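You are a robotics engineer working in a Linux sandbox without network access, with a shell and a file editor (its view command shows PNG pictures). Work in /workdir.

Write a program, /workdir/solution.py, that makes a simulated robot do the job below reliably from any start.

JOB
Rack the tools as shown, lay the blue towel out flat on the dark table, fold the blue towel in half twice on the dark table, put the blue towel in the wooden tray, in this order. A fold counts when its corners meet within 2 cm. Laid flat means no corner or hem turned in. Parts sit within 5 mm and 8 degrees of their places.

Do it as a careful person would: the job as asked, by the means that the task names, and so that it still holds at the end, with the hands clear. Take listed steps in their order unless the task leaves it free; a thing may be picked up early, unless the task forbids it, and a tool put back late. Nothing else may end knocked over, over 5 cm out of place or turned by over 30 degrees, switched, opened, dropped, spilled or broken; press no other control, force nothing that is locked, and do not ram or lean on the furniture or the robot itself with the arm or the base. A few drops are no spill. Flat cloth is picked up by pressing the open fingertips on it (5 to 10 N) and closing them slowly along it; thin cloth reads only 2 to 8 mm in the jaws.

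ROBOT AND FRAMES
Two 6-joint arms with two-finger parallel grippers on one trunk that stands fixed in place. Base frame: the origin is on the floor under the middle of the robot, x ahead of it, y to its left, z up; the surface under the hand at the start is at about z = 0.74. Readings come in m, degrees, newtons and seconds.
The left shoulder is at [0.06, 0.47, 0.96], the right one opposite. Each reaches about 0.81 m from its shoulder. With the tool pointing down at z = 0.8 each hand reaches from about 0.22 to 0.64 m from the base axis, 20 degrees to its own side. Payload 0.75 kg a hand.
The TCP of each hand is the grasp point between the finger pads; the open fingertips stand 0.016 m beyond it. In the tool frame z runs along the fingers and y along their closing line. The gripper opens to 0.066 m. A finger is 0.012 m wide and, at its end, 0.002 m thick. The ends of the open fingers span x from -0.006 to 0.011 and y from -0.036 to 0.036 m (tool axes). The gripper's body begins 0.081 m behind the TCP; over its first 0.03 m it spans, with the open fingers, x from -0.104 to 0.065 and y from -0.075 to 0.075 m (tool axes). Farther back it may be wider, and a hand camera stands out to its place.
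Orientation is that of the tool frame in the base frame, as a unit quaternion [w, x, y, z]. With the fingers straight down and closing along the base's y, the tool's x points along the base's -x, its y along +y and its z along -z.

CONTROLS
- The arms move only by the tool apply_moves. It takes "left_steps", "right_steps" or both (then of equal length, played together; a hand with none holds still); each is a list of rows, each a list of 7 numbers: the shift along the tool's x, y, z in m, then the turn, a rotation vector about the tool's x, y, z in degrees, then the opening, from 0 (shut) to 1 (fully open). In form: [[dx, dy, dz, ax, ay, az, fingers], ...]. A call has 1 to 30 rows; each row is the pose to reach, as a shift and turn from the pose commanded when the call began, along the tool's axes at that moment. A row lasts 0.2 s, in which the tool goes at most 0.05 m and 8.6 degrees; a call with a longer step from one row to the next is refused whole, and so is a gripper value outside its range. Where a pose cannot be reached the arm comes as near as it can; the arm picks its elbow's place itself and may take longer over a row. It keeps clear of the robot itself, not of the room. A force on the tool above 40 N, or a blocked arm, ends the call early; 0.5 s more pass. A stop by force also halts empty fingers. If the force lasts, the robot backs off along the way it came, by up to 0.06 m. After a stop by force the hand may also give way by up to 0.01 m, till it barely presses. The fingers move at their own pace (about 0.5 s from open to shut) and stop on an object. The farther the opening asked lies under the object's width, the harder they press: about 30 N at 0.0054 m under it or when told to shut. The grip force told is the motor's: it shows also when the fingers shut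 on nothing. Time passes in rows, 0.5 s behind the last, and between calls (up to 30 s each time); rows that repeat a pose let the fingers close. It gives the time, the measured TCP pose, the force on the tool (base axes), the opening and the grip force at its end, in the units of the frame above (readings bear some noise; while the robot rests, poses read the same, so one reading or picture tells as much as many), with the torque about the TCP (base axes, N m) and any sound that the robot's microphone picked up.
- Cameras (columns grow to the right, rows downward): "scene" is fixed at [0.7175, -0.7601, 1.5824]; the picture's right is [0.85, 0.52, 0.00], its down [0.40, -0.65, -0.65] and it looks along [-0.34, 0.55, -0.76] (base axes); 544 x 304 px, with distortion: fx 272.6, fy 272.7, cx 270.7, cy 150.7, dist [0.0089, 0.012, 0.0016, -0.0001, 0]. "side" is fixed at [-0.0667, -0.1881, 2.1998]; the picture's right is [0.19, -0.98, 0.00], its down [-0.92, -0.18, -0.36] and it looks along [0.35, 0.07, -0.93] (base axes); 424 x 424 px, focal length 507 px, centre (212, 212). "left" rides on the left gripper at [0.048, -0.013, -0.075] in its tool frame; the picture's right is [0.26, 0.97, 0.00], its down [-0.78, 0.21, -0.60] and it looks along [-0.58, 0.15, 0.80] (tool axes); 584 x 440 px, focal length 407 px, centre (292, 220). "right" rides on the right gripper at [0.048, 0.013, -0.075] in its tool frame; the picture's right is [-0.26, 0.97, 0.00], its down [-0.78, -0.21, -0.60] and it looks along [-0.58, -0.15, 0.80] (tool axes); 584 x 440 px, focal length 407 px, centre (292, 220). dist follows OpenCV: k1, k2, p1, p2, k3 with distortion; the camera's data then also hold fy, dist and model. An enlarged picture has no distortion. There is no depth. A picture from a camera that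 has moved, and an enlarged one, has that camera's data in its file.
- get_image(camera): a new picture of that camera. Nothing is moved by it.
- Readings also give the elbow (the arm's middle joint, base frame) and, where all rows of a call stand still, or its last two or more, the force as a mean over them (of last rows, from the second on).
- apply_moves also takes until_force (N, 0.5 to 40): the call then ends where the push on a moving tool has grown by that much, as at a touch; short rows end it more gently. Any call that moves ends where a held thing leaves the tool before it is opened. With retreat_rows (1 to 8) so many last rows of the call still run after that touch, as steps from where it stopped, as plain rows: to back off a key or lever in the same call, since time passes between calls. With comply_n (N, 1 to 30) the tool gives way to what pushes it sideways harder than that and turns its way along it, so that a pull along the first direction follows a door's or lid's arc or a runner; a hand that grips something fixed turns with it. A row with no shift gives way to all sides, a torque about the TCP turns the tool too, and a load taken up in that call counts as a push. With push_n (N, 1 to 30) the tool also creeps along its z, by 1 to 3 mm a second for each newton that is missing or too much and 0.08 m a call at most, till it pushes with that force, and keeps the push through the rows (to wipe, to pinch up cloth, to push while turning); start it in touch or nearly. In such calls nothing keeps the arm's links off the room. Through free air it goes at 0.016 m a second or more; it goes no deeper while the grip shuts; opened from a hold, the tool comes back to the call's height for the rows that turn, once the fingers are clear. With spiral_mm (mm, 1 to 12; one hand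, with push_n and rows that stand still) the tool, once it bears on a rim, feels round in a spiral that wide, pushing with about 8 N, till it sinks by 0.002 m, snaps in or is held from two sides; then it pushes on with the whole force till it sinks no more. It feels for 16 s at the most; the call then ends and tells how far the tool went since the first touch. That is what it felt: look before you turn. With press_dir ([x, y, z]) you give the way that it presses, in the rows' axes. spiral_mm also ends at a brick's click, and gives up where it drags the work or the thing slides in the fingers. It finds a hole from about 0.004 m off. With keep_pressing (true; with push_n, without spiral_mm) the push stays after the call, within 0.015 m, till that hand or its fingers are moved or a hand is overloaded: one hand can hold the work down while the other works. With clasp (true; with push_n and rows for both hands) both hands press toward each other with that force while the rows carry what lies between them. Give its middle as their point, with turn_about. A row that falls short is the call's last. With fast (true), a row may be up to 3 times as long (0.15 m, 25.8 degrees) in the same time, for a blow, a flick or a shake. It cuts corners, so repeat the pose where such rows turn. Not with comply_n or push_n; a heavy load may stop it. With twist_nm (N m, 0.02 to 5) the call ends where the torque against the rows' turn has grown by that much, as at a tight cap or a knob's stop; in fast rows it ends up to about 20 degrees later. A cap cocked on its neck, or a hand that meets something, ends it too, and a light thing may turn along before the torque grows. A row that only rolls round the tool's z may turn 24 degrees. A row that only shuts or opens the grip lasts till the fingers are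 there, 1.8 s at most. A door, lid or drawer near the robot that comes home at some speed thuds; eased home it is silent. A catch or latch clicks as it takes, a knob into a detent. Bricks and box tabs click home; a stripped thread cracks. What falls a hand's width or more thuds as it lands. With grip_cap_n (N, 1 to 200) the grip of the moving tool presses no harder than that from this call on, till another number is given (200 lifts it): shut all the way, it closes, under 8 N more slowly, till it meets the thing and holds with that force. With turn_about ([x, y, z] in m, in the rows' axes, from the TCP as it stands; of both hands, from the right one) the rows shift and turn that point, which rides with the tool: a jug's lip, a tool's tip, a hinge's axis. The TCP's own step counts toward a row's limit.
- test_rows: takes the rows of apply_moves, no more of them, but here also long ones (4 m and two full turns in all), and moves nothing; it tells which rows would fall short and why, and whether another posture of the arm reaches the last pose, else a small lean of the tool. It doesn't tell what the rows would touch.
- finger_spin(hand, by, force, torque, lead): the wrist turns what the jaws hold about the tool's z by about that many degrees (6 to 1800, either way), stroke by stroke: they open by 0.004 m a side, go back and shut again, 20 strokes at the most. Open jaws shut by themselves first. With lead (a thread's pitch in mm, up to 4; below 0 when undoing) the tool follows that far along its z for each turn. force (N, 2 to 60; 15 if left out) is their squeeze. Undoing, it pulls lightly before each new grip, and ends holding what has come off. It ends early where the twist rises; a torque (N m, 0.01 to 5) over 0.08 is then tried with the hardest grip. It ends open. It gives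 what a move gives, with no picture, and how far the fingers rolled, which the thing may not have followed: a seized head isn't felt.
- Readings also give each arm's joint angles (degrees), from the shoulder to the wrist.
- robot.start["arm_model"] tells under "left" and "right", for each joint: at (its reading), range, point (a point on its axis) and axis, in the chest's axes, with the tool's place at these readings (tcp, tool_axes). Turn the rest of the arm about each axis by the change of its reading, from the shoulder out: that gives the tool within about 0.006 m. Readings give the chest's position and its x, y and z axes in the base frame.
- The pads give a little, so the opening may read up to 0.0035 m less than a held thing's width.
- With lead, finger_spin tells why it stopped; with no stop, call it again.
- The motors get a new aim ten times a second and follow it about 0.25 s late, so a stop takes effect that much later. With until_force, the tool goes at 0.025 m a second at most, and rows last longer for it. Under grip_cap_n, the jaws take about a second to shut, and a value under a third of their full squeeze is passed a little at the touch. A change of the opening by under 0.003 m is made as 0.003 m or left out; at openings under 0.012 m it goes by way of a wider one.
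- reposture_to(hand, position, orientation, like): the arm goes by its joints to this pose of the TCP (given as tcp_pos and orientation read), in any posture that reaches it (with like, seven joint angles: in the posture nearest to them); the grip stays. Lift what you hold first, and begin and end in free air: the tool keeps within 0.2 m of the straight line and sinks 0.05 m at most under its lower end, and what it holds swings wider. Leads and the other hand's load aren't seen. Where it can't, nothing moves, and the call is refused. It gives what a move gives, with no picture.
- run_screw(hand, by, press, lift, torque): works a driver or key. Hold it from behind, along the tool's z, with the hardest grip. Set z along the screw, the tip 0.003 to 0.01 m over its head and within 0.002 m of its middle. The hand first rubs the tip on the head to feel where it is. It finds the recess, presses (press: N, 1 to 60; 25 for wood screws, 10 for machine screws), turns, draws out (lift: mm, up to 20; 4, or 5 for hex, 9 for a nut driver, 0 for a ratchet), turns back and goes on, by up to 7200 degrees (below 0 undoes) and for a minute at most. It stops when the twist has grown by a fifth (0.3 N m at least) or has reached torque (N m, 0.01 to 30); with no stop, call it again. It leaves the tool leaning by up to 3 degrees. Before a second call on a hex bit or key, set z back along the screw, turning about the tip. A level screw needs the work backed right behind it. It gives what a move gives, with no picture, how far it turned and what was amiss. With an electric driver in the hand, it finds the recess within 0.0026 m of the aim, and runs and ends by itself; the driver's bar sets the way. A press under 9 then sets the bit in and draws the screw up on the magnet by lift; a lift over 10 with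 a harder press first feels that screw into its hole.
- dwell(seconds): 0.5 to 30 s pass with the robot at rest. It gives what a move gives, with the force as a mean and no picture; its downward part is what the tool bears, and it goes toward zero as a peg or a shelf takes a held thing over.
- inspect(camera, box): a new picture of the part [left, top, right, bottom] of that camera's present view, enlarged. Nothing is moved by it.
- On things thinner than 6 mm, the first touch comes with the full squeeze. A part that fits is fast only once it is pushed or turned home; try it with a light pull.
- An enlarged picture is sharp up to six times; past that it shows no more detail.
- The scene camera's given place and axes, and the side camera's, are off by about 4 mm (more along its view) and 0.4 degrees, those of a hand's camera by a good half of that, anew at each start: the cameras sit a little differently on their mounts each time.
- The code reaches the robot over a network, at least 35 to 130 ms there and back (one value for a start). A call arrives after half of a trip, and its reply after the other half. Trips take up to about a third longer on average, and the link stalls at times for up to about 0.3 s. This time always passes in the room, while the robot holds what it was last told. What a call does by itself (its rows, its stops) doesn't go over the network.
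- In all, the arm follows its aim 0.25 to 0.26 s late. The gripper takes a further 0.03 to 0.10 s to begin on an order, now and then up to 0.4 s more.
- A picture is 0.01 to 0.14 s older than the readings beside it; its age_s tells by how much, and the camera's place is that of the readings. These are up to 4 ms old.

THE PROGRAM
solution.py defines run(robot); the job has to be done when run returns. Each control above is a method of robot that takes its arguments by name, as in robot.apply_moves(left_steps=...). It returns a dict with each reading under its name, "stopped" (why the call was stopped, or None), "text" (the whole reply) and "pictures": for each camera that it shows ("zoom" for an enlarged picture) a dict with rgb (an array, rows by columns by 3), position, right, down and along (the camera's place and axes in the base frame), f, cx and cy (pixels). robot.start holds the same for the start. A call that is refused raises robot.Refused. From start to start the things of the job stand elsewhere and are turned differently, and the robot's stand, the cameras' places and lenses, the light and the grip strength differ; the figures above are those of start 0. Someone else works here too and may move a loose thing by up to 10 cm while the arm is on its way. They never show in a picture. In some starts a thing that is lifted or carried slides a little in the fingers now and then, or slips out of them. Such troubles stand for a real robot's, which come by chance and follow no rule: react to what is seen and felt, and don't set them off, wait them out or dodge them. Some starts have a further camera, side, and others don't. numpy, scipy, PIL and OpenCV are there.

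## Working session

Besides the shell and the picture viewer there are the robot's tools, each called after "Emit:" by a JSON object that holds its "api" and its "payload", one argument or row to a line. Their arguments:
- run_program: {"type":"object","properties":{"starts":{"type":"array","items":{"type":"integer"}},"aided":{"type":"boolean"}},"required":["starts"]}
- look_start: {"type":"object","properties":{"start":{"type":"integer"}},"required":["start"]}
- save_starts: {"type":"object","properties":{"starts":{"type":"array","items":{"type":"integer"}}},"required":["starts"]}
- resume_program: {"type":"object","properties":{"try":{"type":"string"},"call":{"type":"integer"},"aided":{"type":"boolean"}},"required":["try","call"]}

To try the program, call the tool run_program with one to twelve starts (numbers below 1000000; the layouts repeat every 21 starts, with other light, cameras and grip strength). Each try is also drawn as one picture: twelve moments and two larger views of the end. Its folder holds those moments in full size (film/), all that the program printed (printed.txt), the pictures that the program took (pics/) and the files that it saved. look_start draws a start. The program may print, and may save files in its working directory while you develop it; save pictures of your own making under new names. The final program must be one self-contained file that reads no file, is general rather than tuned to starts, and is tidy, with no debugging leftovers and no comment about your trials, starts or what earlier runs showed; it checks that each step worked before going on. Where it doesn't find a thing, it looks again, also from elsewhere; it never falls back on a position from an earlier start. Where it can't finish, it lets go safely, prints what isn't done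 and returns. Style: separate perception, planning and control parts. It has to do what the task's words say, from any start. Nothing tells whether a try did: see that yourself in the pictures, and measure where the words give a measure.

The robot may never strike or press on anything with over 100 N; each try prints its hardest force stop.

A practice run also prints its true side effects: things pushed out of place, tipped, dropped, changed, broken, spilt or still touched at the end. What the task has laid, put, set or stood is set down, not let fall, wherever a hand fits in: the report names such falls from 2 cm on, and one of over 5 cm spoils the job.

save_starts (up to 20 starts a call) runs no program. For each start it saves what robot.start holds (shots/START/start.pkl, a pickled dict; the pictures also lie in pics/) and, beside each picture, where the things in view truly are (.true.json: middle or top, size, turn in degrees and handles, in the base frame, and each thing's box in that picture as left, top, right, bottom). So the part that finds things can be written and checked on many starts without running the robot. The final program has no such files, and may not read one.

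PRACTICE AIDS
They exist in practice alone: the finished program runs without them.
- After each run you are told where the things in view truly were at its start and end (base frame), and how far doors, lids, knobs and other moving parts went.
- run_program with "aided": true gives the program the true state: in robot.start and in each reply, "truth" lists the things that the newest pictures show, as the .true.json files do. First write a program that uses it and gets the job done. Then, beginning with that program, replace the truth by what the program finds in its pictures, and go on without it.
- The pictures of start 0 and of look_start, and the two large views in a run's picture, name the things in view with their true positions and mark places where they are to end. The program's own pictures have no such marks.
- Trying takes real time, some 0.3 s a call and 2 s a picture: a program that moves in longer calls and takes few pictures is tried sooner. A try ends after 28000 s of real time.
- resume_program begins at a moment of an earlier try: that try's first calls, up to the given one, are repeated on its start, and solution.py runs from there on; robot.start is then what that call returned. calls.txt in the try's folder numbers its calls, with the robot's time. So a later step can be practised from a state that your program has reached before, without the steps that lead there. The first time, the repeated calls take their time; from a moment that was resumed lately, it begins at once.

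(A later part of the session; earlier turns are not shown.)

View /workdir/view/a.png

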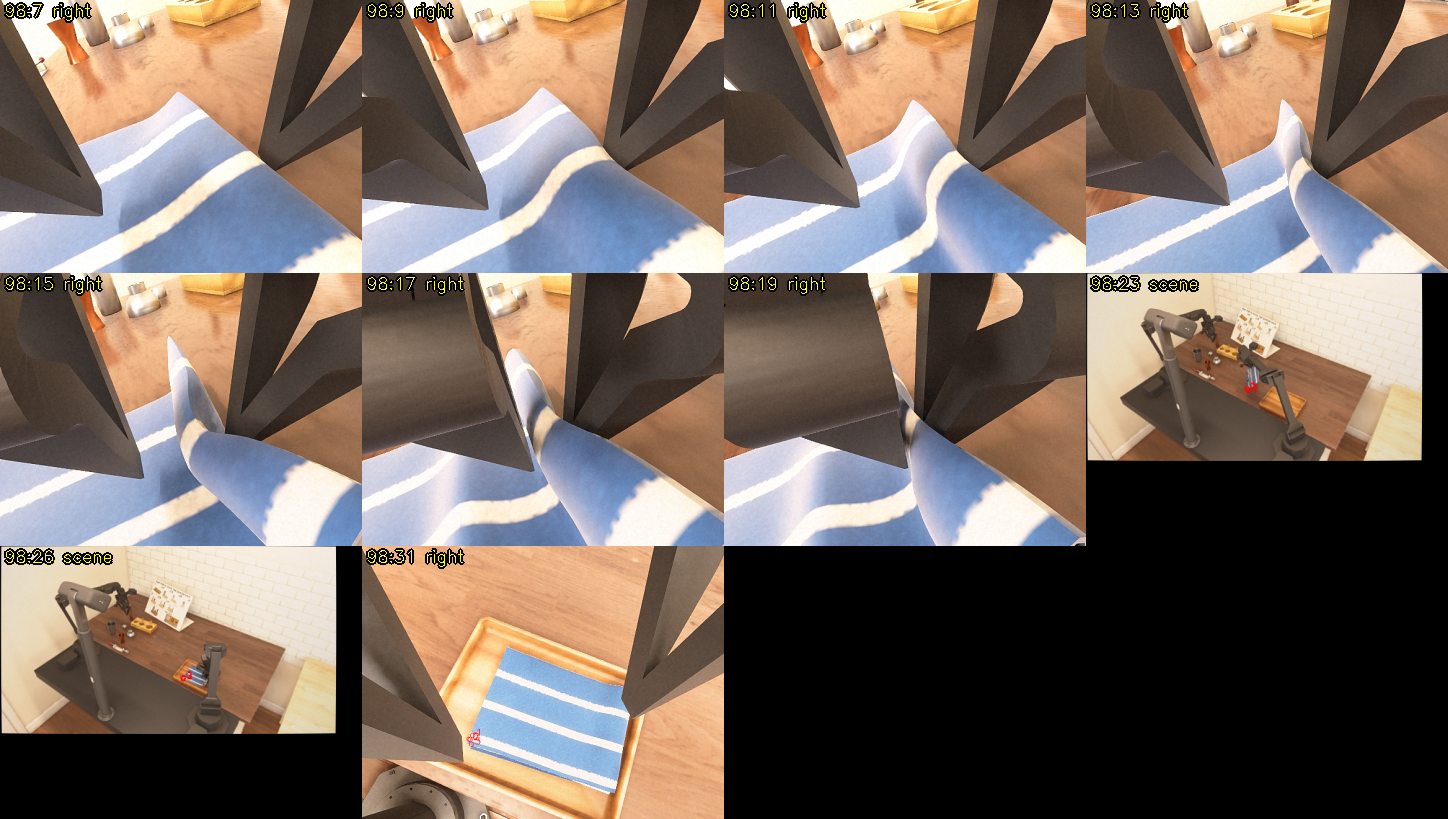

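```bash
cd /workdir; cat src/e_towel_sight.py
```

```text
# ======================================================================================
# Perception: the towel
# ======================================================================================

TOWEL_LONG, TOWEL_SHORT = 0.365, 0.265
TOWEL_DIAGONAL = float(np.hypot(TOWEL_LONG, TOWEL_SHORT))
FLAT_SIZE = np.array([0.379, 0.279])  # of the flat towel's outline in a map
FOLDED_SIZES = {1: np.array([0.379, 0.142]), 2: np.array([0.187, 0.142])}  # likewise, after so many true folds
FOLDED_SPARE = {1: np.array([0.010, 0.005]), 2: np.array([0.006, 0.006])}  # by how much these may be exceeded
CLOTH_Z = TABLE_Z + 0.002
ROUGH = 2.0  # the flaw of a hem's end that is no true corner


def disc(radius):
    return cv2.getStructuringElement(cv2.MORPH_ELLIPSE, (2 * int(round(radius)) + 1,) * 2)


def largest_part(mask):
    labels, count = ndimage.label(mask)
    return labels == 1 + np.argmax(np.bincount(labels.ravel())[1:]) if count else mask > 0


def warmth(view):
    """Logarithm of red over blue at each pixel."""
    rgb = cv2.GaussianBlur(view.rgb.astype(np.float32), (0, 0), 0.6) + 8.0
    return np.log(rgb[..., 0] / rgb[..., 2])


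def blue_part(view):
    rgb = cv2.GaussianBlur(view.rgb.astype(np.float32), (0, 0), 1.0)
    blue = (warmth(view) < -0.1) & (rgb[..., 2] > rgb[..., 1]) & (rgb[..., 2] > 35)
    return cv2.morphologyEx(blue.astype(np.uint8), cv2.MORPH_OPEN, disc(1))


def cloth_part(view, distance):
    """Pixels of the towel where it lies about so far off against the table, and how white each pixel is (0 to 1)."""
    per_metre = view.K[0, 0] / distance
    blue, warm = blue_part(view), warmth(view)
    body = cv2.morphologyEx(blue, cv2.MORPH_CLOSE, disc(0.008 * per_metre))
    near = cv2.dilate(body, disc(0.010 * per_metre))
    stripes = (cv2.erode(body - blue, disc(1)) & view.clear) > 0
    ground = ((cv2.dilate(near, disc(0.015 * per_metre)) - near) & view.clear) > 0
    if stripes.sum() < 20 or ground.sum() < 20:
        return body, np.zeros_like(warm)
    white = np.median(warm[stripes])
    pale = warm < (white + np.median(warm[ground])) / 2
    darkest = cv2.erode(cv2.GaussianBlur(warm, (0, 0), 1.0), disc(0.009 * per_metre))
    return (cv2.morphologyEx(body | (near & pale), cv2.MORPH_OPEN, disc(1)),
            np.clip((warm - darkest) / np.maximum(white - darkest, 0.08), 0.0, 1.0))


def way_to_stripe(views, place, way):
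    """How far along the way from this place the nearest white stripe lies; None if none shows."""
    steps = np.arange(-0.05, 0.05, 0.0005)
    spots = at_height(place + steps[:, None, None] * way + np.linspace(-0.008, 0.012, 6)[:, None] * across(way), CLOTH_Z)
    view = max(views, key=lambda v: v.sees(spots).mean())
    profile = view.sample(warmth(view), view.project(spots)[0]).mean(1)
    ridge = ndimage.gaussian_filter1d(profile, 5.0) - ndimage.gaussian_filter1d(profile, 25.0)
    best = np.argmax(ridge * (np.abs(steps) < 0.021))
    return steps[best] if view.sees(spots[max(best - 20, 0):best + 20]).mean() > 0.9 and abs(steps[best]) < 0.02 else None


Tip = namedtuple("Tip", "place inward angle")
Corner = namedtuple("Corner", "place inward long_edge flaw")
Hem = namedtuple("Hem", "ends length")
Rectangle = namedtuple("Rectangle", "centre axes size")


class TowelMap:
    """The towel's outline on the table, from one or more views."""

    def __init__(self, views, z=CLOTH_Z, chart=Chart((0.20, -0.90), (1.0, 0.55), 0.0015)):
        self.views, self.chart = views, chart
        votes, weights = np.zeros((2,) + chart.shape, np.float32)
        self.whiteness, best = np.zeros((2,) + chart.shape, np.float32)
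        places = chart.places()
        for view in views:
            height = view.pose.p[2] - z
            weight = view.coverage(chart, z, 0.5) * (height ** 2 / (height ** 2 + length(places - view.pose.p[:2]) ** 2)) ** 4
            cloth, whiteness = cloth_part(view, 1.15 * height)
            votes += weight * view.flatten(cloth * 255, chart, z) / 255.0
            self.whiteness[weight > best] = view.flatten(whiteness, chart, z)[weight > best]
            best = np.maximum(best, weight)
            weights += weight
        self.seen = weights > 0
        self.mask = ndimage.binary_fill_holes(largest_part(votes > 0.55 * weights))
        self.area = self.mask.sum() * chart.step ** 2
        self.found = self.area > 0.001
        if self.found:
            contour = max(cv2.findContours(self.mask.astype(np.uint8), cv2.RETR_EXTERNAL, cv2.CHAIN_APPROX_NONE)[0], key=len)
            self.outline = chart.place(contour[:, 0, ::-1])
            self.centre = places[self.mask].mean(0)

    def unseen_rim(self):
        """Places next to the outline that no view shows."""
        rim = cv2.dilate(self.mask.astype(np.uint8), disc(5)) > 0
        return self.chart.place(np.argwhere(rim & ~self.seen))

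    def around(self, places, radius=0.03):
        """Within the radius of each place: the share of cloth, the way toward it and the share that is seen."""
        offsets = (np.argwhere(disc(8)) - 8) * radius / 8
        spots = np.asarray(places)[..., None, :] + offsets
        cloth = self.chart.sample(self.mask, spots)
        return cloth.mean(-1), unit(cloth @ offsets), self.chart.sample(self.seen, spots).mean(-1)

    def tips(self):
        """The pointed places of the outline that are in full view, sharpest first."""
        share, inward, seen = self.around(self.outline)
        share = ndimage.gaussian_filter1d(share, 1.5, mode="wrap")
        peaks = (share == ndimage.minimum_filter1d(share, int(0.04 / self.chart.step), mode="wrap")) & (share < 0.42) & (seen > 0.8)
        return sorted((Tip(self.outline[i], inward[i], 360.0 * share[i]) for i in np.flatnonzero(peaks)), key=lambda c: c.angle)

    def tip_near(self, place, reach):
        return min((c for c in self.tips() if length(c.place - place) < reach), key=lambda c: length(c.place - place), default=None)

    def stripes_near(self, place):
        """The direction of the stripes on the cloth round this place."""
        chart = Chart.around(place, 0.045, 0.001)
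        inside = cv2.erode((self.chart.sample(self.mask, chart.places()) > 0.9).astype(np.uint8), disc(3))
        total = 0j
        for view in self.views:
            shade = cv2.GaussianBlur(view.flatten(warmth(view), chart, CLOTH_Z), (0, 0), 1.0)
            slope = np.gradient(shade, axis=0) + 1j * np.gradient(shade, axis=1)
            total += (slope ** 2)[(inside & cv2.erode(view.coverage(chart).astype(np.uint8), disc(3))) > 0].sum()
        return across(direction(np.degrees(np.angle(total)) / 2))

    def corner(self, tip):
        """The tip as a corner of the towel. Its flaw is under 1 if it looks like a true one that lies flat."""
        first = np.argmin(length(self.outline - tip.place))
        middles, edges, crooked = [], [], []
        for step in (1, -1):
            run = self.outline[(first + step * np.arange(45)) % len(self.outline)]
            run = run[np.abs(length(run - tip.place) - 0.029) < 0.021]
            if len(run) < 5:
                return Corner(tip.place, tip.inward, across(tip.inward), np.inf)
            middles.append(run.mean(0))
            edge = np.linalg.svd(run - middles[-1])[2][0]
            edges.append(edge * np.sign(edge @ (middles[-1] - tip.place)))
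            crooked.append(np.std(run @ across(edge)))
        normals = across(np.array(edges))
        meeting = np.linalg.lstsq(normals, (normals * middles).sum(1), rcond=None)[0]
        stripes = self.stripes_near(tip.place + 0.035 * tip.inward)
        skew = np.abs(normals @ stripes)
        flaws = (abs(edges[0] @ edges[1]) / 0.3, skew.min() / 0.25, length(meeting - tip.place) / 0.008, max(crooked) / 0.0018)
        return Corner(meeting if flaws[2] < 1 else tip.place, unit(edges[0] + edges[1]), edges[np.argmin(skew)], max(flaws))

    def corners(self):
        return [self.corner(tip) for tip in self.tips()]

    def stripes_follow(self, start, end):
        """The share of this line on which the stripes run along it."""
        chart = Chart(np.minimum(start, end) - 0.04, np.maximum(start, end) + 0.04, 0.002)
        shade = ndimage.gaussian_filter(self.chart.sample(self.whiteness, chart.places()), 1.0)
        slope = (np.gradient(shade, axis=0) + 1j * np.gradient(shade, axis=1)) / complex(*across(unit(end - start)))
        grain = ndimage.gaussian_filter(slope ** 2 * ndimage.binary_erosion(self.chart.sample(self.mask, chart.places()) > 0.5, disc(2)), 5.0)
        return np.mean(chart.sample(np.cos(np.angle(grain)) * (grain != 0), np.linspace(start, end, 20)) > 0.7)

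    def rough_end(self, tip, way, inward):
        """A corner that stands for this crumpled tip, where a long edge ends that runs this way with the cloth inward of it."""
        along, depth = np.array([way, inward]) @ (self.outline - tip).T
        beside = depth[(np.abs(along + 0.022) < 0.006) & (np.abs(depth) < 0.05)]
        return Corner(tip + inward * (beside.min() - 0.004 if len(beside) else 0.0), unit(inward - way), -way, ROUGH)

    def hems_from_corners(self):
        """Long edges that lie uppermost all the way from a true corner to another tip."""
        hems = []
        for corner, end in permutations(self.corners(), 2):
            way, span = unit(end.place - corner.place), length(end.place - corner.place)
            if corner.flaw <= min(1.6, end.flaw) and 0.27 < span < TOWEL_LONG + 0.03 and corner.long_edge @ way > 0.9:
                inward = across(way) * np.sign(across(way) @ corner.inward)
                if self.stripes_follow(corner.place + 0.035 * (inward + way), end.place + 0.025 * inward - 0.08 * way) > 0.6:
                    true = end.flaw < 1.3 and end.long_edge @ way < -0.9 and end.inward @ inward > 0
                    hems.append(Hem([corner, end if true else self.rough_end(end.place, way, inward)], span))
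        return hems

    def hems_on_outline(self):
        """The stretches of the outline where a long edge lies open: a stripe runs along it at a set depth."""
        rim = ndimage.gaussian_filter1d(self.outline, 2.0, axis=0, mode="wrap")
        along = unit(np.roll(rim, -5, 0) - np.roll(rim, 5, 0))
        inward = across(along) * np.sign(self.chart.sample(self.mask, rim + 0.006 * across(along)).mean() - 0.5)
        depths = np.arange(0.001, 0.028, 0.001)
        white = self.chart.sample(self.whiteness, rim[:, None] + depths[:, None] * inward[:, None]) > 0.5
        deepest = (white * depths).max(1)
        corners = [c for c in self.corners() if c.flaw < 1.3]
        hems = []
        for low, high in ((0.0015, 0.008), (0.0095, 0.018)):
            good = ndimage.median_filter((deepest > low) & (deepest < high), 25, mode="wrap")
            order = np.roll(np.arange(len(rim)), -np.argmin(good))
            for (part,) in ndimage.find_objects(ndimage.label(good[order])[0]):
                run = order[part]
                if len(run) < 60:
                    continue
                ends = []
                for piece in (run[:24], run[:-25:-1]):
                    edge = unit(rim[piece[-1]] - rim[piece[6]])
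                    rough = Corner(rim[piece[0]], unit(edge + unit(inward[piece[6:]].mean(0))), edge, ROUGH)
                    ends.append(next((c for c in corners if length(c.place - rough.place) < 0.035 and c.long_edge @ edge > 0.9), rough))
                line = np.concatenate([[ends[0].place], rim[run[20:-20:10]], [ends[1].place]])
                hems.append(Hem(ends, length(np.diff(line, axis=0)).sum()))
        return hems

    def gaps(self, places):
        """How far these places are from the outline."""
        return length(np.asarray(places)[..., None, :] - self.outline).min(-1)

    def misfit(self, size):
        """How far the outline is from being a rectangle of this size, the longer side first."""
        box = self.rectangle()
        return max(np.abs(box.size - size).max(), self.gaps(box.centre + (square_rim(21) * box.size) @ box.axes).max())

    def share(self):
        """How much of the flat towel's area shows."""
        return self.area / FLAT_SIZE.prod()

    def unevenness(self):
        """Under 1 if the whole towel shows, with straight edges and four square corners."""
        return max((1.0 - self.share()) / 0.045, self.misfit(FLAT_SIZE) / 0.0155)

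    def is_folded(self, times, leeway):
        """Whether the outline is that of the towel folded so many times with its corners on each other."""
        excess = self.rectangle().size - FOLDED_SIZES[times]
        return (excess < FOLDED_SPARE[times] + leeway).all() and self.misfit(FOLDED_SIZES[times]) < 0.012 + leeway

    def lies_in(self, box):
        return (np.abs((self.outline - box.centre) @ box.axes.T) < box.size / 2 + 0.004).all()

    def outer_corner(self, way):
        return self.outline[np.argmax(self.outline @ way)]

    def middle_line(self, place, way):
        """The middle of the cloth on the line through this place."""
        steps = np.arange(-0.25, 0.25, 0.001)
        line = place + steps[:, None] * way
        cloth = self.chart.sample(self.mask, line[:, None] + np.linspace(-0.015, 0.015, 7)[:, None] * across(way)).mean(1)
        return cloth @ line / cloth.sum()

    def edge_from(self, place, way):
        """Where the cloth ends on the way from this place."""
        steps = np.arange(0.0005, 0.1, 0.001)
        return place + way * 0.001 * self.chart.sample(self.mask, place + steps[:, None] * way).sum()

    def middle_from_stripe(self, way):
        """How far along the way the towel's middle line lies from the stripe next to it."""
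        found = [way_to_stripe(self.views, self.middle_line(self.centre + side * across(way), way), way) for side in np.linspace(-0.1, 0.1, 7)]
        return np.clip(-np.median([step for step in found if step is not None] or 0.0), -0.004, 0.004)

    def rectangle(self):
        """The smallest rectangle round the outline; its first axis is the longer one."""
        centre, size, angle = cv2.minAreaRect(self.outline.astype(np.float32))
        if size[0] < size[1]:
            size, angle = size[::-1], angle + 90.0
        return Rectangle(np.array(centre), turn(2, angle)[:2, :2].T, np.array(size))
```

```bash
cd /workdir; cat src/q_rack.py src/i_rack_plan.py
```

```text
# ======================================================================================
# Control: racking the tools
# ======================================================================================

# Shifts from a seat's estimated place at which a part is tried, one after the other.
SEAT_SEARCH = 0.0025 * direction(np.arange(6) * 144.0)


class Hold:
    """A part in a hand. Its pose in the tool frame follows the changes that the hand's pictures show."""

    def __init__(self, name, hand, held, origin, view):
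        self.name, self.hand, self.held, self.origin = name, hand, held, origin
        self.shape, self.pivot = SHAPES[name], PARTS[name].pivot
        self.seen = align_held(self.shape, held, self.pivot, view, 0.0015)

    def update(self, view):
        before = self.seen.pose
        unmoved = fit_of(self.shape, within(view.tool, before), [view])
        starts = [(0.0, 0.001)] + [(drop, 0.003) for drop in (0.0, 0.007, 0.014, 0.021) if unmoved < 0.75 * self.seen.fit]
        found = max((align_held(self.shape, Pose(before.p - drop * view.tool.R[2], before.R), self.pivot, view, slide) for drop, slide in starts),
                    key=lambda found: found.fit)
        self.log = '%.2f %.2f %.2f' % (self.seen.fit, unmoved, found.fit)  #DEV
        if found.fit > max(unmoved + 0.12, 0.7 * self.seen.fit):
            R = found.pose.R @ before.R.T
            self.held, self.seen = within(Pose(found.pose.p - R @ before.p, R), self.held), found


class Racking:
    """Brings the parts to their seats one by one."""

    def __init__(self, body, things):
        self.body, self.arms, self.planners = body, body.arms, body.planners
        self.things, self.poses = things, things.poses
        self.racked = []
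        self.rests = {hand: arm.command for hand, arm in self.arms.items()}
        self.worker = self.watch_box = None

    def check_grip(self, hand, name):
        if not 0.55 * PARTS[name].width < self.arms[hand].width < PARTS[name].width + 0.006:
            raise Slip

    def hover(self, hand, tool, opening):
        self.body.travel({hand: self.body.models[hand].inverse(tool)}, hold=2, grips={hand: opening}, gap=0.02,
                         opening=max(opening, self.arms[hand].width))

    def rise(self, hand, height):
        """Go plumb up, as far as the joints allow of this height."""
        arm = self.arms[hand]
        ease = arm.model.ease(arm.model.straight(arm.joints, raised(arm.pose, height)))
        self.body.steer({hand: raised(arm.pose, height * np.cumprod(ease[1:] > min(ease[0], 0.0) - 1.0).mean())})

    def sight(self, name, view, shift):
        """Note the standing thing's place afresh from this view."""
        found = align_standing(SHAPES[name], self.poses[name], [view], shift)
        note('sight', name, round(found.fit, 2), (found.pose.p - self.poses[name].p) * 1e3)  #DEV
        if found.fit < LEAST_FIT[name]:
            raise Slip
        self.things.put(name, found.pose)

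    def look_past(self, hold, update=True):
        """A view from the hand, with its part marked as blocking it; first see how that lies in the fingers now."""
        self.check_grip(hold.hand, hold.name)
        view = self.body.look(hold.hand)
        if update and PARTS[hold.name].free_axis == 2:
            was = hold.held  #DEV
            hold.update(view)
            now = hold.held; note('held', hold.log, *(() if now is was else (((now.p + now.R @ hold.pivot - was.p - was.R @ hold.pivot) * 1e3).round(1), to_rotvec(now.R @ was.R.T).round(1), told(self.body, hold.name, within(view.tool, now)))))  #DEV
        self.planners[hold.hand].load = load_of(hold.name, hold.held)
        view.hide(outline_of(hold.shape, within(view.tool, hold.held)), 3)
        return view

    def pick(self, name, move):
        """Take the part from where it stands, and lift it."""
        hand, part, arm = move.hand, PARTS[name], self.arms[move.hand]

        def grasp():
            return tool_for(name, self.poses[name], move.held, move.spin)

        self.hover(hand, raised(grasp(), HOVER + 0.01), opening_for(name, PICK_SPARE))
        self.sight(name, self.body.look(hand), 0.004)
        entry = TIP_LENGTH - (move.held.p + move.held.R @ part.pivot)[2] + SHAPES[name].height - part.pivot[2] + 0.002
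        self.body.steer({hand: raised(grasp(), entry + 0.016)})
        self.sight(name, self.body.look(hand), 0.002)
        self.body.home_in(hand, raised(grasp(), entry), (arm.width - part.width) / 4)
        if self.body.sink(hand, grasp(), 4.5)[0] > 0.004:
            self.rise(hand, HOVER)
            raise Slip
        self.body.set_grips({hand: part.width + 0.002}, grip_cap_n=NO_CAP)
        self.body.set_grips({hand: 0.0})
        self.check_grip(hand, name)
        held = relative(arm.pose, self.poses[name])
        hold = Hold(name, hand, Pose(held.p - [0.0, (held.p + held.R @ part.pivot)[1], 0.0], held.R), self.poses[name], self.body.look(hand))
        note('gripped %.4f fit %.2f' % (arm.width, hold.seen.fit), ((hold.seen.pose.p + hold.seen.pose.R @ part.pivot - hold.held.p - hold.held.R @ part.pivot) * 1e3).round(1), told(self.body, name, within(arm.pose, hold.held)))  #DEV
        self.things.forget(name)
        if name == "spoon":
            self.body.room.solids.setdefault("spoon rest", [Solid(hold.origin.p, TABLE_Z + REST_TOP, (0.05, 0.016), bearing(hold.origin.R[:, 0]))])
        self.rise(hand, HOVER)
        self.look_past(hold)
        return hold

    def move_stand(self, pose):
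        """Note a new place of the stand, with what is in it."""
        before = self.poses["stand"]
        for name in ["stand"] + self.racked:
            self.things.put(name, within(pose, relative(before, self.poses[name])))

    def follow_stand(self, view):
        """Note the stand's place afresh if the view shows it clearly. Returns False if it is plainly not there."""
        for name in self.racked:
            view.hide(outline_of(SHAPES[name], self.poses[name]), 3)
        shown = view.sees(outline_of(SHAPES["stand"], self.poses["stand"])).sum()
        found = align_standing(SHAPES["stand"], self.poses["stand"], [view], 0.0012)
        note('stand %.2f %d' % (found.fit, shown), ((found.pose.p - self.poses['stand'].p) * 1e3).round(1), told(self.body, 'stand', found.pose))  #DEV
        if found.fit > 0.6 and shown > 15:
            self.move_stand(found.pose)
        return found.fit > 0.3 or shown < 60

    def find_stand(self):
        """Look for the stand round its last place."""
        group = {name: self.poses[name] for name in ["stand"] + self.racked}
        for name in self.racked:
            self.things.forget(name)
        found = self.things.relocate("stand", group["stand"].p, 0.16 * bool(self.racked)) and self.poses["stand"]
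        self.poses.update(group)
        self.move_stand(found or group["stand"])

    def side_view(self, name):
        """An enlarged view of the part's seat from the idle hand; None if that cannot see it."""
        hand, rim = OTHER[self.worker], raised(seat_of(name, self.poses), PARTS[name].depth).p
        if self.watch_box is None:
            view = self.things.view_of(rim, 0.26, 55.0, hands=[hand], subject=below(name) + ("stand",))
            if view is None:
                return None
            self.watch_box = view.box_round(rim + 0.01 * UP, 0.06)
        view = self.body.look(hand, self.watch_box)
        for other in set(self.racked) - set(below(name)):
            if length((self.poses[other].p - view.pose.p)[:2]) < length((rim - view.pose.p)[:2]):
                view.hide(outline_of(SHAPES[other], self.poses[other]), 3)
        return view

    def back_off(self, hold, on_rim):
        """Lift a part that does not go in. Returns whether it was seen how far off it stood, and its hold put right by that."""
        name, arm, part = hold.name, self.arms[hold.hand], PARTS[hold.name]
        tool, touching = arm.pose, on_rim and part.free_axis == 2 and self.side_view(name)
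        seat = seat_of(name, self.poses)
        self.rise(hold.hand, seat.p[2] + part.depth + 0.033 - within(tool, hold.held).p[2])
        self.look_past(hold)
        if not touching:
            return False
        clear = self.side_view(name)
        clear.hide(outline_of(hold.shape, within(arm.pose, hold.held)), 6)
        support = align_end(SHAPES[part.support], self.poses[part.support], clear, top=True)
        skew = seat_of(name, {part.support: support.pose}).p - seat.p
        expected = within(tool, hold.held)
        hide_edges_of(touching, clear)
        foot = align_end(hold.shape, Pose(at_height(expected.p + skew, seat.p[2] + part.depth), expected.R), touching, top=False)
        note('SIDE %.2f %.2f' % (support.fit, foot.fit), 'skew', (skew * 1e3).round(1), 'off', ((foot.pose.p - skew - seat.p) * 1e3).round(1), 'was', ((expected.p - seat.p) * 1e3).round(1))  #DEV
        if min(support.fit, foot.fit) < 0.28:
            return False
        hold.held = relative(tool, Pose(foot.pose.p - skew, expected.R))
        return True

    def insert(self, hold):
        """Bring the held part over its seat, and down into it. Returns whether it has gone home."""
        name, hand, part = hold.name, hold.hand, PARTS[hold.name]

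        def home(shift=(0.0, 0.0)):
            seat = seat_of(name, self.poses)
            return tool_for(name, Pose(seat.p + at_height(shift, 0.0), seat.R), hold.held, spin)

        for _ in range(3):
            spin = placing_spin(self.planners[hand], name, seat_of(name, self.poses), hold.held)[0]
            self.hover(hand, raised(home(), part.depth + 0.033), 0.0)
            if self.follow_stand(self.look_past(hold)):
                break
            self.find_stand()
        self.body.steer({hand: raised(home(), part.depth + 0.018)})
        self.follow_stand(self.look_past(hold, update=False))
        seen, self.watch_box = True, None
        for count, shift in enumerate(SEAT_SEARCH):
            shift = shift * (0.3 if seen else 1.0) * (count > seen)
            if VAR.get('skew') and not count: shift = np.array(VAR['skew'])  #DEV
            self.body.home_in(hand, raised(home(shift), part.depth), 0.0008)
            self.check_grip(hand, name)
            self.body.look(hand); note('above', offset(self.body, name))  #DEV
            left, click = self.body.sink(hand, home(shift), 4.0 + 3.0 * count * part.clicks + 2.0 * (part.free_axis != 2), 0.01)
            if part.clicks and not click and left < 0.6 * part.depth:
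                left, click = self.body.sink(hand, home(shift), min(18.0 + 5.0 * count, 28.0), 0.008)
            self.body.look(hand); note('in %.1f' % (left * 1e3), click, offset(self.body, name))  #DEV
            if click or (not part.clicks and left < 0.45 * min(part.depth, 0.011)):
                return True
            seen = self.back_off(hold, abs(left - part.depth) < 0.005)
        return False

    def put_back(self, hold, pose, spin):
        """Stand the held part where it was taken from."""
        tool = tool_for(hold.name, pose, hold.held, spin)
        self.hover(hold.hand, raised(tool, HOVER), 0.0)
        self.body.steer({hold.hand: raised(tool, 0.008)})
        self.body.sink(hold.hand, tool, 3.0, 0.02)
        self.body.set_grips({hold.hand: PARTS[hold.name].width + 0.003}, 4)
        self.let_go(hold.hand, hold.name)

    def stand_back(self, hand):
        if np.abs(self.arms[hand].command - self.rests[hand]).max() > 2.0:
            self.body.travel({hand: self.rests[hand]})

    def let_go(self, hand, name):
        self.planners[hand].load = np.zeros((0, 4))
        self.body.set_grips({hand: opening_for(name, 0.005)})
        self.rise(hand, HOVER + 0.01)

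    def is_seated(self, name, hand):
        """Whether the part shows at its seat, from where the hand is or else from a better place."""
        self.things.put(name, seat_of(name, self.poses))
        self.racked.append(name)
        for pitch in (None, 10.0, 25.0)[PARTS[name].free_axis != 2:]:
            view = self.body.look(hand) if pitch is None else self.things.view_of(self.poses[name].p, 0.24, pitch)
            if view is None:
                continue
            shown = Slice(SHAPES[name], TABLE_Z + STAND_TOP - self.poses[name].p[2], 1.0)
            found = align_standing(shown, self.poses[name], [view], 0.002)
            if pitch is not None:
                self.follow_stand(view)
            off = found.pose.p - seat_of(name, self.poses).p
            note('check %.2f' % found.fit, (off @ self.poses['stand'].R * 1e3).round(1), told(self.body, name, found.pose), 'SEAT', seated(self.body, name))  #DEV
            if found.fit > 0.8 * LEAST_FIT[name] and length(off) < 0.006:
                self.things.put(name, found.pose)
                return True
        self.racked.remove(name)
        return False

    def try_move(self, name, move):
        """Whether the part is in its seat after this move."""
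        note('== RACK', name, move.hand, move.spin, round(move.cost, 1), 'tilt %.0f' % np.degrees(np.arccos(-move.held.R[2, 2])))  #DEV
        self.worker = move.hand
        self.stand_back(OTHER[move.hand])
        try:
            hold = self.pick(name, move)
            if self.insert(hold):
                self.let_go(move.hand, name)
                return self.is_seated(name, move.hand)
            self.stand_back(OTHER[move.hand])
            self.put_back(hold, hold.origin, move.spin)
        except Slip:
            note('SLIP', traceback.format_exc().split('\n')[-5].strip(), self.arms[move.hand].width, self.body.robot.truth.get(NAMES[name]))  #DEV
            self.planners[move.hand].load = np.zeros((0, 4))
        return False

    def rack(self, name):
        """Bring the part to its seat."""
        for _ in range(5):
            if name not in self.poses and self.things.search([name], []):
                raise Trouble("the %s is not found" % name)
            move = plan_move(self.planners, name, self.poses[name], seat_of(name, self.poses))
            if move and self.try_move(name, move):
                return
            self.things.relocate(name, self.poses[name].p if name in self.poses else self.arms[move.hand].pose.p)
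        raise Trouble("the %s cannot be brought to its place" % name)

# ======================================================================================
# Planning: taking and placing the tools
# ======================================================================================

# How a part is held: its pivot (own frame) lies on the tool's z, so far beyond the TCP, the first choice being the safer.
# It may turn about the free axis.
# It ends on its support, with its origin so high over that one's, after going down by the depth from where it first fits in.
Part = namedtuple("Part", "pivot beyond width free_axis support height depth clicks")
PARTS = {  # in the leaflet's order
    "shaker": Part((0.0, 0.0, 0.093), (-0.004, 0.004), 0.060, 2, "stand", HOLE_FLOOR, STAND_TOP - HOLE_FLOOR, False),
    "strainer": Part((0.0, 0.0, 0.0425), (0.009,), 0.031, 2, "shaker", 0.090, 0.008, True),
    "cap": Part((0.0, 0.0, 0.0135), (0.009,), 0.035, 2, "strainer", 0.0345, 0.0135, True),
    "jigger": Part((0.0, 0.0, 0.069), (0.0, 0.011), 0.043, 2, "stand", HOLE_FLOOR, STAND_TOP - HOLE_FLOOR, False),
    "muddler": Part((0.0, 0.0, 0.137), (0.0,), 0.025, 2, "stand", HOLE_FLOOR, STAND_TOP - HOLE_FLOOR, False),
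    "spoon": Part((0.004, 0.0, SHAFT_Z), (0.011,), SHAFT_WIDTH, 0, "stand", FORK_SADDLE - REST_TOP, FORK_TOP - FORK_SADDLE, False),
}
STACK = ("stand", "shaker", "strainer", "cap")
HOVER = 0.045
PICK_SPARE = 0.009  # between each open finger and the part
IMPOSSIBLE = 1000.0  # a cost

Move = namedtuple("Move", "hand held spin cost")


def seat_of(name, poses):
    """Where the part is to end, given where its support is."""
    part = PARTS[name]
    support = poses[part.support]
    place = HOLES[name][:2] if name in HOLES else (0.0, FORK_Y if name == "spoon" else 0.0)
    return within(support, Pose(at_height(place, part.height), np.eye(3)))


def opening_for(name, spare):
    return min(PARTS[name].width + 2 * spare, MAX_OPENING)


def tool_for(name, pose, held, spin):
    """The tool pose at which the part, held so, has this pose but for the spin about its free axis."""
    part = PARTS[name]
    R = pose.R @ turn(part.free_axis, spin) @ held.R.T
    return Pose(pose.p + pose.R @ part.pivot - R @ (held.p + held.R @ part.pivot), R)


def load_of(name, held):
    """Balls in the tool frame that cover the held part."""
    shape = SHAPES[name]
    if PARTS[name].free_axis == 2:
        balls = np.array([(0.0, 0.0, z, shape.radius_at(z) + 0.003) for z in np.linspace(0.008, shape.height - 0.008, 6)])
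    else:
        balls = np.array([(x, 0.0, SHAFT_Z, 0.012) for x in np.linspace(-0.085, 0.085, 9)])
    return np.column_stack([held.p + balls[:, :3] @ held.R.T, balls[:, 3]])


def ways_to_hold(name):
    """Poses that the part may have in the tool frame, each with a cost."""
    part = PARTS[name]
    for (rank, beyond), tilt, flip in product(enumerate(part.beyond), np.arange(-24.0, 55.0, 6.0), (0.0,) if part.free_axis == 2 else (0.0, 180.0)):
        R = attitude(flip, tilt).T
        yield Pose(beyond * UP - R @ part.pivot, R), abs(tilt) / 20 + 2.0 * rank


def best_spin(planner, name, pose, held, spare):
    """The spin at which the hand has most room and ease at the pose and over it, and its cost."""
    spins = np.arange(-180.0, 180.0, 7.5) if PARTS[name].free_axis == 2 else np.arange(-15.0, 16.0, 3.0)
    tools = tool_for(name, pose, held, spins)
    heights = np.linspace(0.0, HOVER + 0.005, 3)[:, None, None]
    q, ease = planner.usable(Pose(tools.p + heights * UP, np.broadcast_to(tools.R, (3,) + tools.R.shape)))
    gap = planner.clearance(q, opening_for(name, spare), below(name), touch_table=True, other=False, loaded=False).min(0)
    ease, bend = ease.min(0), planner.model.bend(q).min(0)
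    cost = (np.maximum(0.018 - gap, 0.0) / 0.008) ** 2 + (np.maximum(50.0 - bend, 0.0) / 15) ** 2
    cost += 0.15 * np.maximum(12.0 - ease, 0.0) + np.abs(q[0, :, 5]) / 200 + (spins / 10) ** 2 * (PARTS[name].free_axis != 2)
    lack = np.maximum(1000.0 * (0.002 - gap), -ease)
    cost += np.where(lack > 0.0, IMPOSSIBLE * (1.0 + lack), 0.0)
    return spins[np.argmin(cost)], cost.min()


def below(name):
    """The part and what it is stacked on: the hand comes close to these by design."""
    return STACK[1:STACK.index(name) + 1] if name in STACK else (name,)


def placing_spin(planner, name, seat, held):
    return best_spin(planner, name, seat, held, 0.005)


def plan_move(planners, name, start, seat):
    """The best way for one hand to bring the part from its start to the seat; None if there is none."""
    moves = []
    for (hand, planner), (held, cost) in product(planners.items(), ways_to_hold(name)):
        placing = placing_spin(planner, name, seat, held)[1]
        if placing < IMPOSSIBLE:
            spin, picking = best_spin(planner, name, start, held, PICK_SPARE)
            moves.append(Move(hand, held, spin, cost + placing + picking))
    return min((move for move in moves if move.cost < IMPOSSIBLE), key=lambda move: move.cost, default=None)
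```

```bash
cd /workdir; cat src/p_survey.py; cat exp/r1.py exp/cl10.py | cut -c1-240; cat tools/build.sh; sed -n 1,30p src/a_geometry.py
```

```text
# ======================================================================================
# Control: first look round
# ======================================================================================

# Views for the calibration and the first search: spot on the table (y toward the hand's own
# side), yaw (toward that side), pitch, distance and lean.
SURVEY = (((0.46, 0.06), -55.0, 32.0, 0.42, 0.0),
          ((0.47, 0.16), -100.0, 18.0, 0.38, 10.0),
          ((0.42, 0.36), -120.0, 12.0, 0.38, -10.0),
          ((0.58, 0.26), -25.0, 28.0, 0.40, 12.0),
          ((0.38, 0.22), -20.0, 2.0, 0.34, -12.0),
          ((0.45, 0.44), 35.0, 15.0, 0.38, 0.0),
          ((0.55, 0.46), 0.0, 26.0, 0.40, -12.0),
          ((0.38, 0.50), -15.0, 10.0, 0.42, 0.0),
          ((0.38, 0.48), -85.0, 10.0, 0.42, 0.0))


def survey(body):
    """Look over the table with both hands and calibrate the arms on those views."""
    views = []
    for (x, y), yaw, pitch, distance, lean in SURVEY:
        goals = {hand: model.inverse(model.looking_at((x, SIDE[hand] * y, TABLE_Z), SIDE[hand] * yaw, pitch, distance, SIDE[hand] * lean))
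                 for hand, model in body.models.items()}
        body.glide(goals, hold=2, grips=dict.fromkeys(HANDS, MAX_OPENING))
        views += [body.look(hand) for hand in HANDS]
    matches = calibrate(body.models, views)
    body.room.wall_y = free_width(views)
    return views, matches


# Where on the table each thing is sought at first, as two corners, and the least fit by which it counts as seen.
TOOL_AREA = ((0.27, -0.15), (0.72, 0.66))
AREAS = dict(dict.fromkeys(SHAPES, TOOL_AREA), leaflet=((0.60, -0.20), (0.95, 0.60)), tray=((0.30, -0.65), (0.72, -0.05)))
LEAST_FIT = dict(dict.fromkeys(SHAPES, 0.5), stand=0.7, strainer=0.42, spoon=0.28)


class Things:
    """Where the rigid things are, as last seen; the room's solids follow."""

    def __init__(self, body):
        self.body, self.poses = body, {}

    def put(self, name, pose):
        self.poses[name] = pose
        self.body.room.solids[name] = solids_of(SHAPES[name], pose)

    def forget(self, name):
        self.poses.pop(name, None)
        self.body.room.solids.pop(name, None)

    def view_of(self, target, distance, pitch=15.0, avoid=(), hands=HANDS, subject=None):
        """A view from the nearer hand that can take it, or None."""
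        for hand in sorted(hands, key=lambda hand: length(target - self.body.models[hand].shoulder)):
            planner = self.body.planners[hand]
            goal = planner.viewpoint(target, distance, pitch, avoid=avoid, subject=subject)
            if goal is not None:
                self.body.travel({hand: goal}, hold=2, grips=None if len(planner.load) else {hand: MAX_OPENING})
                return self.body.look(hand)
        return None

    def seek(self, name, views, area):
        """Whether the views show the thing standing in that area; if so, its pose is noted."""
        taken = [solid for other, solids in self.body.room.solids.items() if other != name for solid in solids]
        found = find(SHAPES[name], views, *area, taken)
        note('seek', name, found and (round(found.fit, 2), found.pose.p))  #DEV
        if found is None or found.fit < LEAST_FIT[name]:
            return False
        self.put(name, found.pose)
        return True

    def search(self, names, views):
        """Find these things in the views, and look for the missing ones from further places. Returns those not found."""
        missing = [name for name in names if not self.seek(name, views, AREAS[name])]
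        for pitch, along, out in product((25.0, 8.0), (0.75, 0.5, 0.25), (0.15, 0.7)):
            if not missing:
                break
            low, high = np.array(AREAS[missing[0]])
            view = self.view_of(at_height(low + (out, along) * (high - low), TABLE_Z), 0.36, pitch)
            views = views + [view] * (view is not None)
            missing = [name for name in missing if not (view and any(self.seek(name, some, AREAS[name]) for some in ([view], views)))]
        return missing

    def sight_again(self, name):
        """Whether the thing is found by a new look: at its last place, round that, or anywhere."""
        if name not in self.poses:
            return not self.search([name], [])
        view = self.view_of(self.poses[name].p, 0.36, 10.0)
        found = view and align_standing(SHAPES[name], self.poses[name], [view], 0.003)
        note('again', name, found and round(found.fit, 2))  #DEV
        if not found or found.fit < LEAST_FIT[name]:
            return self.relocate(name, self.poses[name].p)
        self.put(name, found.pose)
        return True

    def relocate(self, name, near, height=0.0):
        """Whether a thing that is not where it was is found again: round this place at first, else anywhere."""
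        self.forget(name)
        self.body.room.solids[name] = [Solid(near, TABLE_Z + max(SHAPES[name].height, height), radius=0.1 + SHAPES[name].reach)]
        views = []
        for pitch in (12.0, 28.0):
            view = self.view_of(at_height(near, TABLE_Z), 0.36, pitch, [view.pose.p for view in views])
            views += [view] * (view is not None)
        return (bool(views) and self.seek(name, views, (near[:2] - 0.14, near[:2] + 0.14))) or not self.search([name], views)


SURVEY_ALWAYS=True;TMAX=520
def main(robot):
    b,views=boot(robot);note('wall',b.room.wall_y);X=Things(b);note('missing',X.search(list(SHAPES),views));K=Racking(b,X)
    for n in PARTS:
        try: K.rack(n)
        except (Slip,Trouble) as e: note('FAIL',n,repr(e),traceback.format_exc().split('\n')[-4:-3]);b.look('left');b.look('scene');break
TMAX=640
def main(robot):
    b,_=boot(robot);T=true_room(b,robot);X=Things(b);W=TowelWork(b,X);W.place=np.array(T['blue towel']['centre'][:2])
    t=T['wooden tray'];b.room.solids.pop('wooden tray');X.put('tray',Pose(at_height(t['centre'],TABLE_Z),turn(2,t['yaw'])))
    if int(hashlib_key(robot))%21==14: remove(b,T,'shaker cap',np.array([.5,.52]))
    v=variant();VAR.update(tent=.015,over=.006,leeway=.006);VAR.update([{},dict(tent=.022,over=.009)][v%2]);note(VAR)
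    while 1: W.fold_and_store();note('DONE')
#!/bin/bash
cd /workdir; (echo 'import os;os.environ["OMP_NUM_THREADS"]=os.environ["OPENBLAS_NUM_THREADS"]="1"'; cat src/*.py exp/dev.py exp/dev2.py exp/dev3.py "$@") > solution.py; python3 -m py_compile solution.py
python3 tools/lint.py solution.py; echo -n 0 > exp/counter
"""Rack the bar tools as the leaflet shows, then spread, fold and put away the blue towel.

Parts: geometry and kinematics, perception, planning, control, and the job itself.
Lengths are in metres, angles in degrees unless a name says otherwise, places in the base frame.
"""
from collections import namedtuple
from contextlib import suppress
from itertools import permutations, product

import cv2
import numpy as np
from scipy import ndimage
from scipy.spatial.transform import Rotation

# ======================================================================================
# Geometry and kinematics
# ======================================================================================

HANDS = ("left", "right")
OTHER = {"left": "right", "right": "left"}
SIDE = {"left": 1.0, "right": -1.0}
TABLE_Z = 0.74
TABLE_FRONT = 0.26
UP = np.array([0.0, 0.0, 1.0])
FINGERS_DOWN = np.diag([-1.0, 1.0, -1.0])
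MAX_OPENING = 0.066
TIP_LENGTH = 0.016
CAMERA_PLACE = {"left": np.array([0.0477, -0.0125, -0.075]), "right": np.array([0.0477, 0.0125, -0.075])}

FINGERTIP = np.array([0.003, 0.0, TIP_LENGTH])
```

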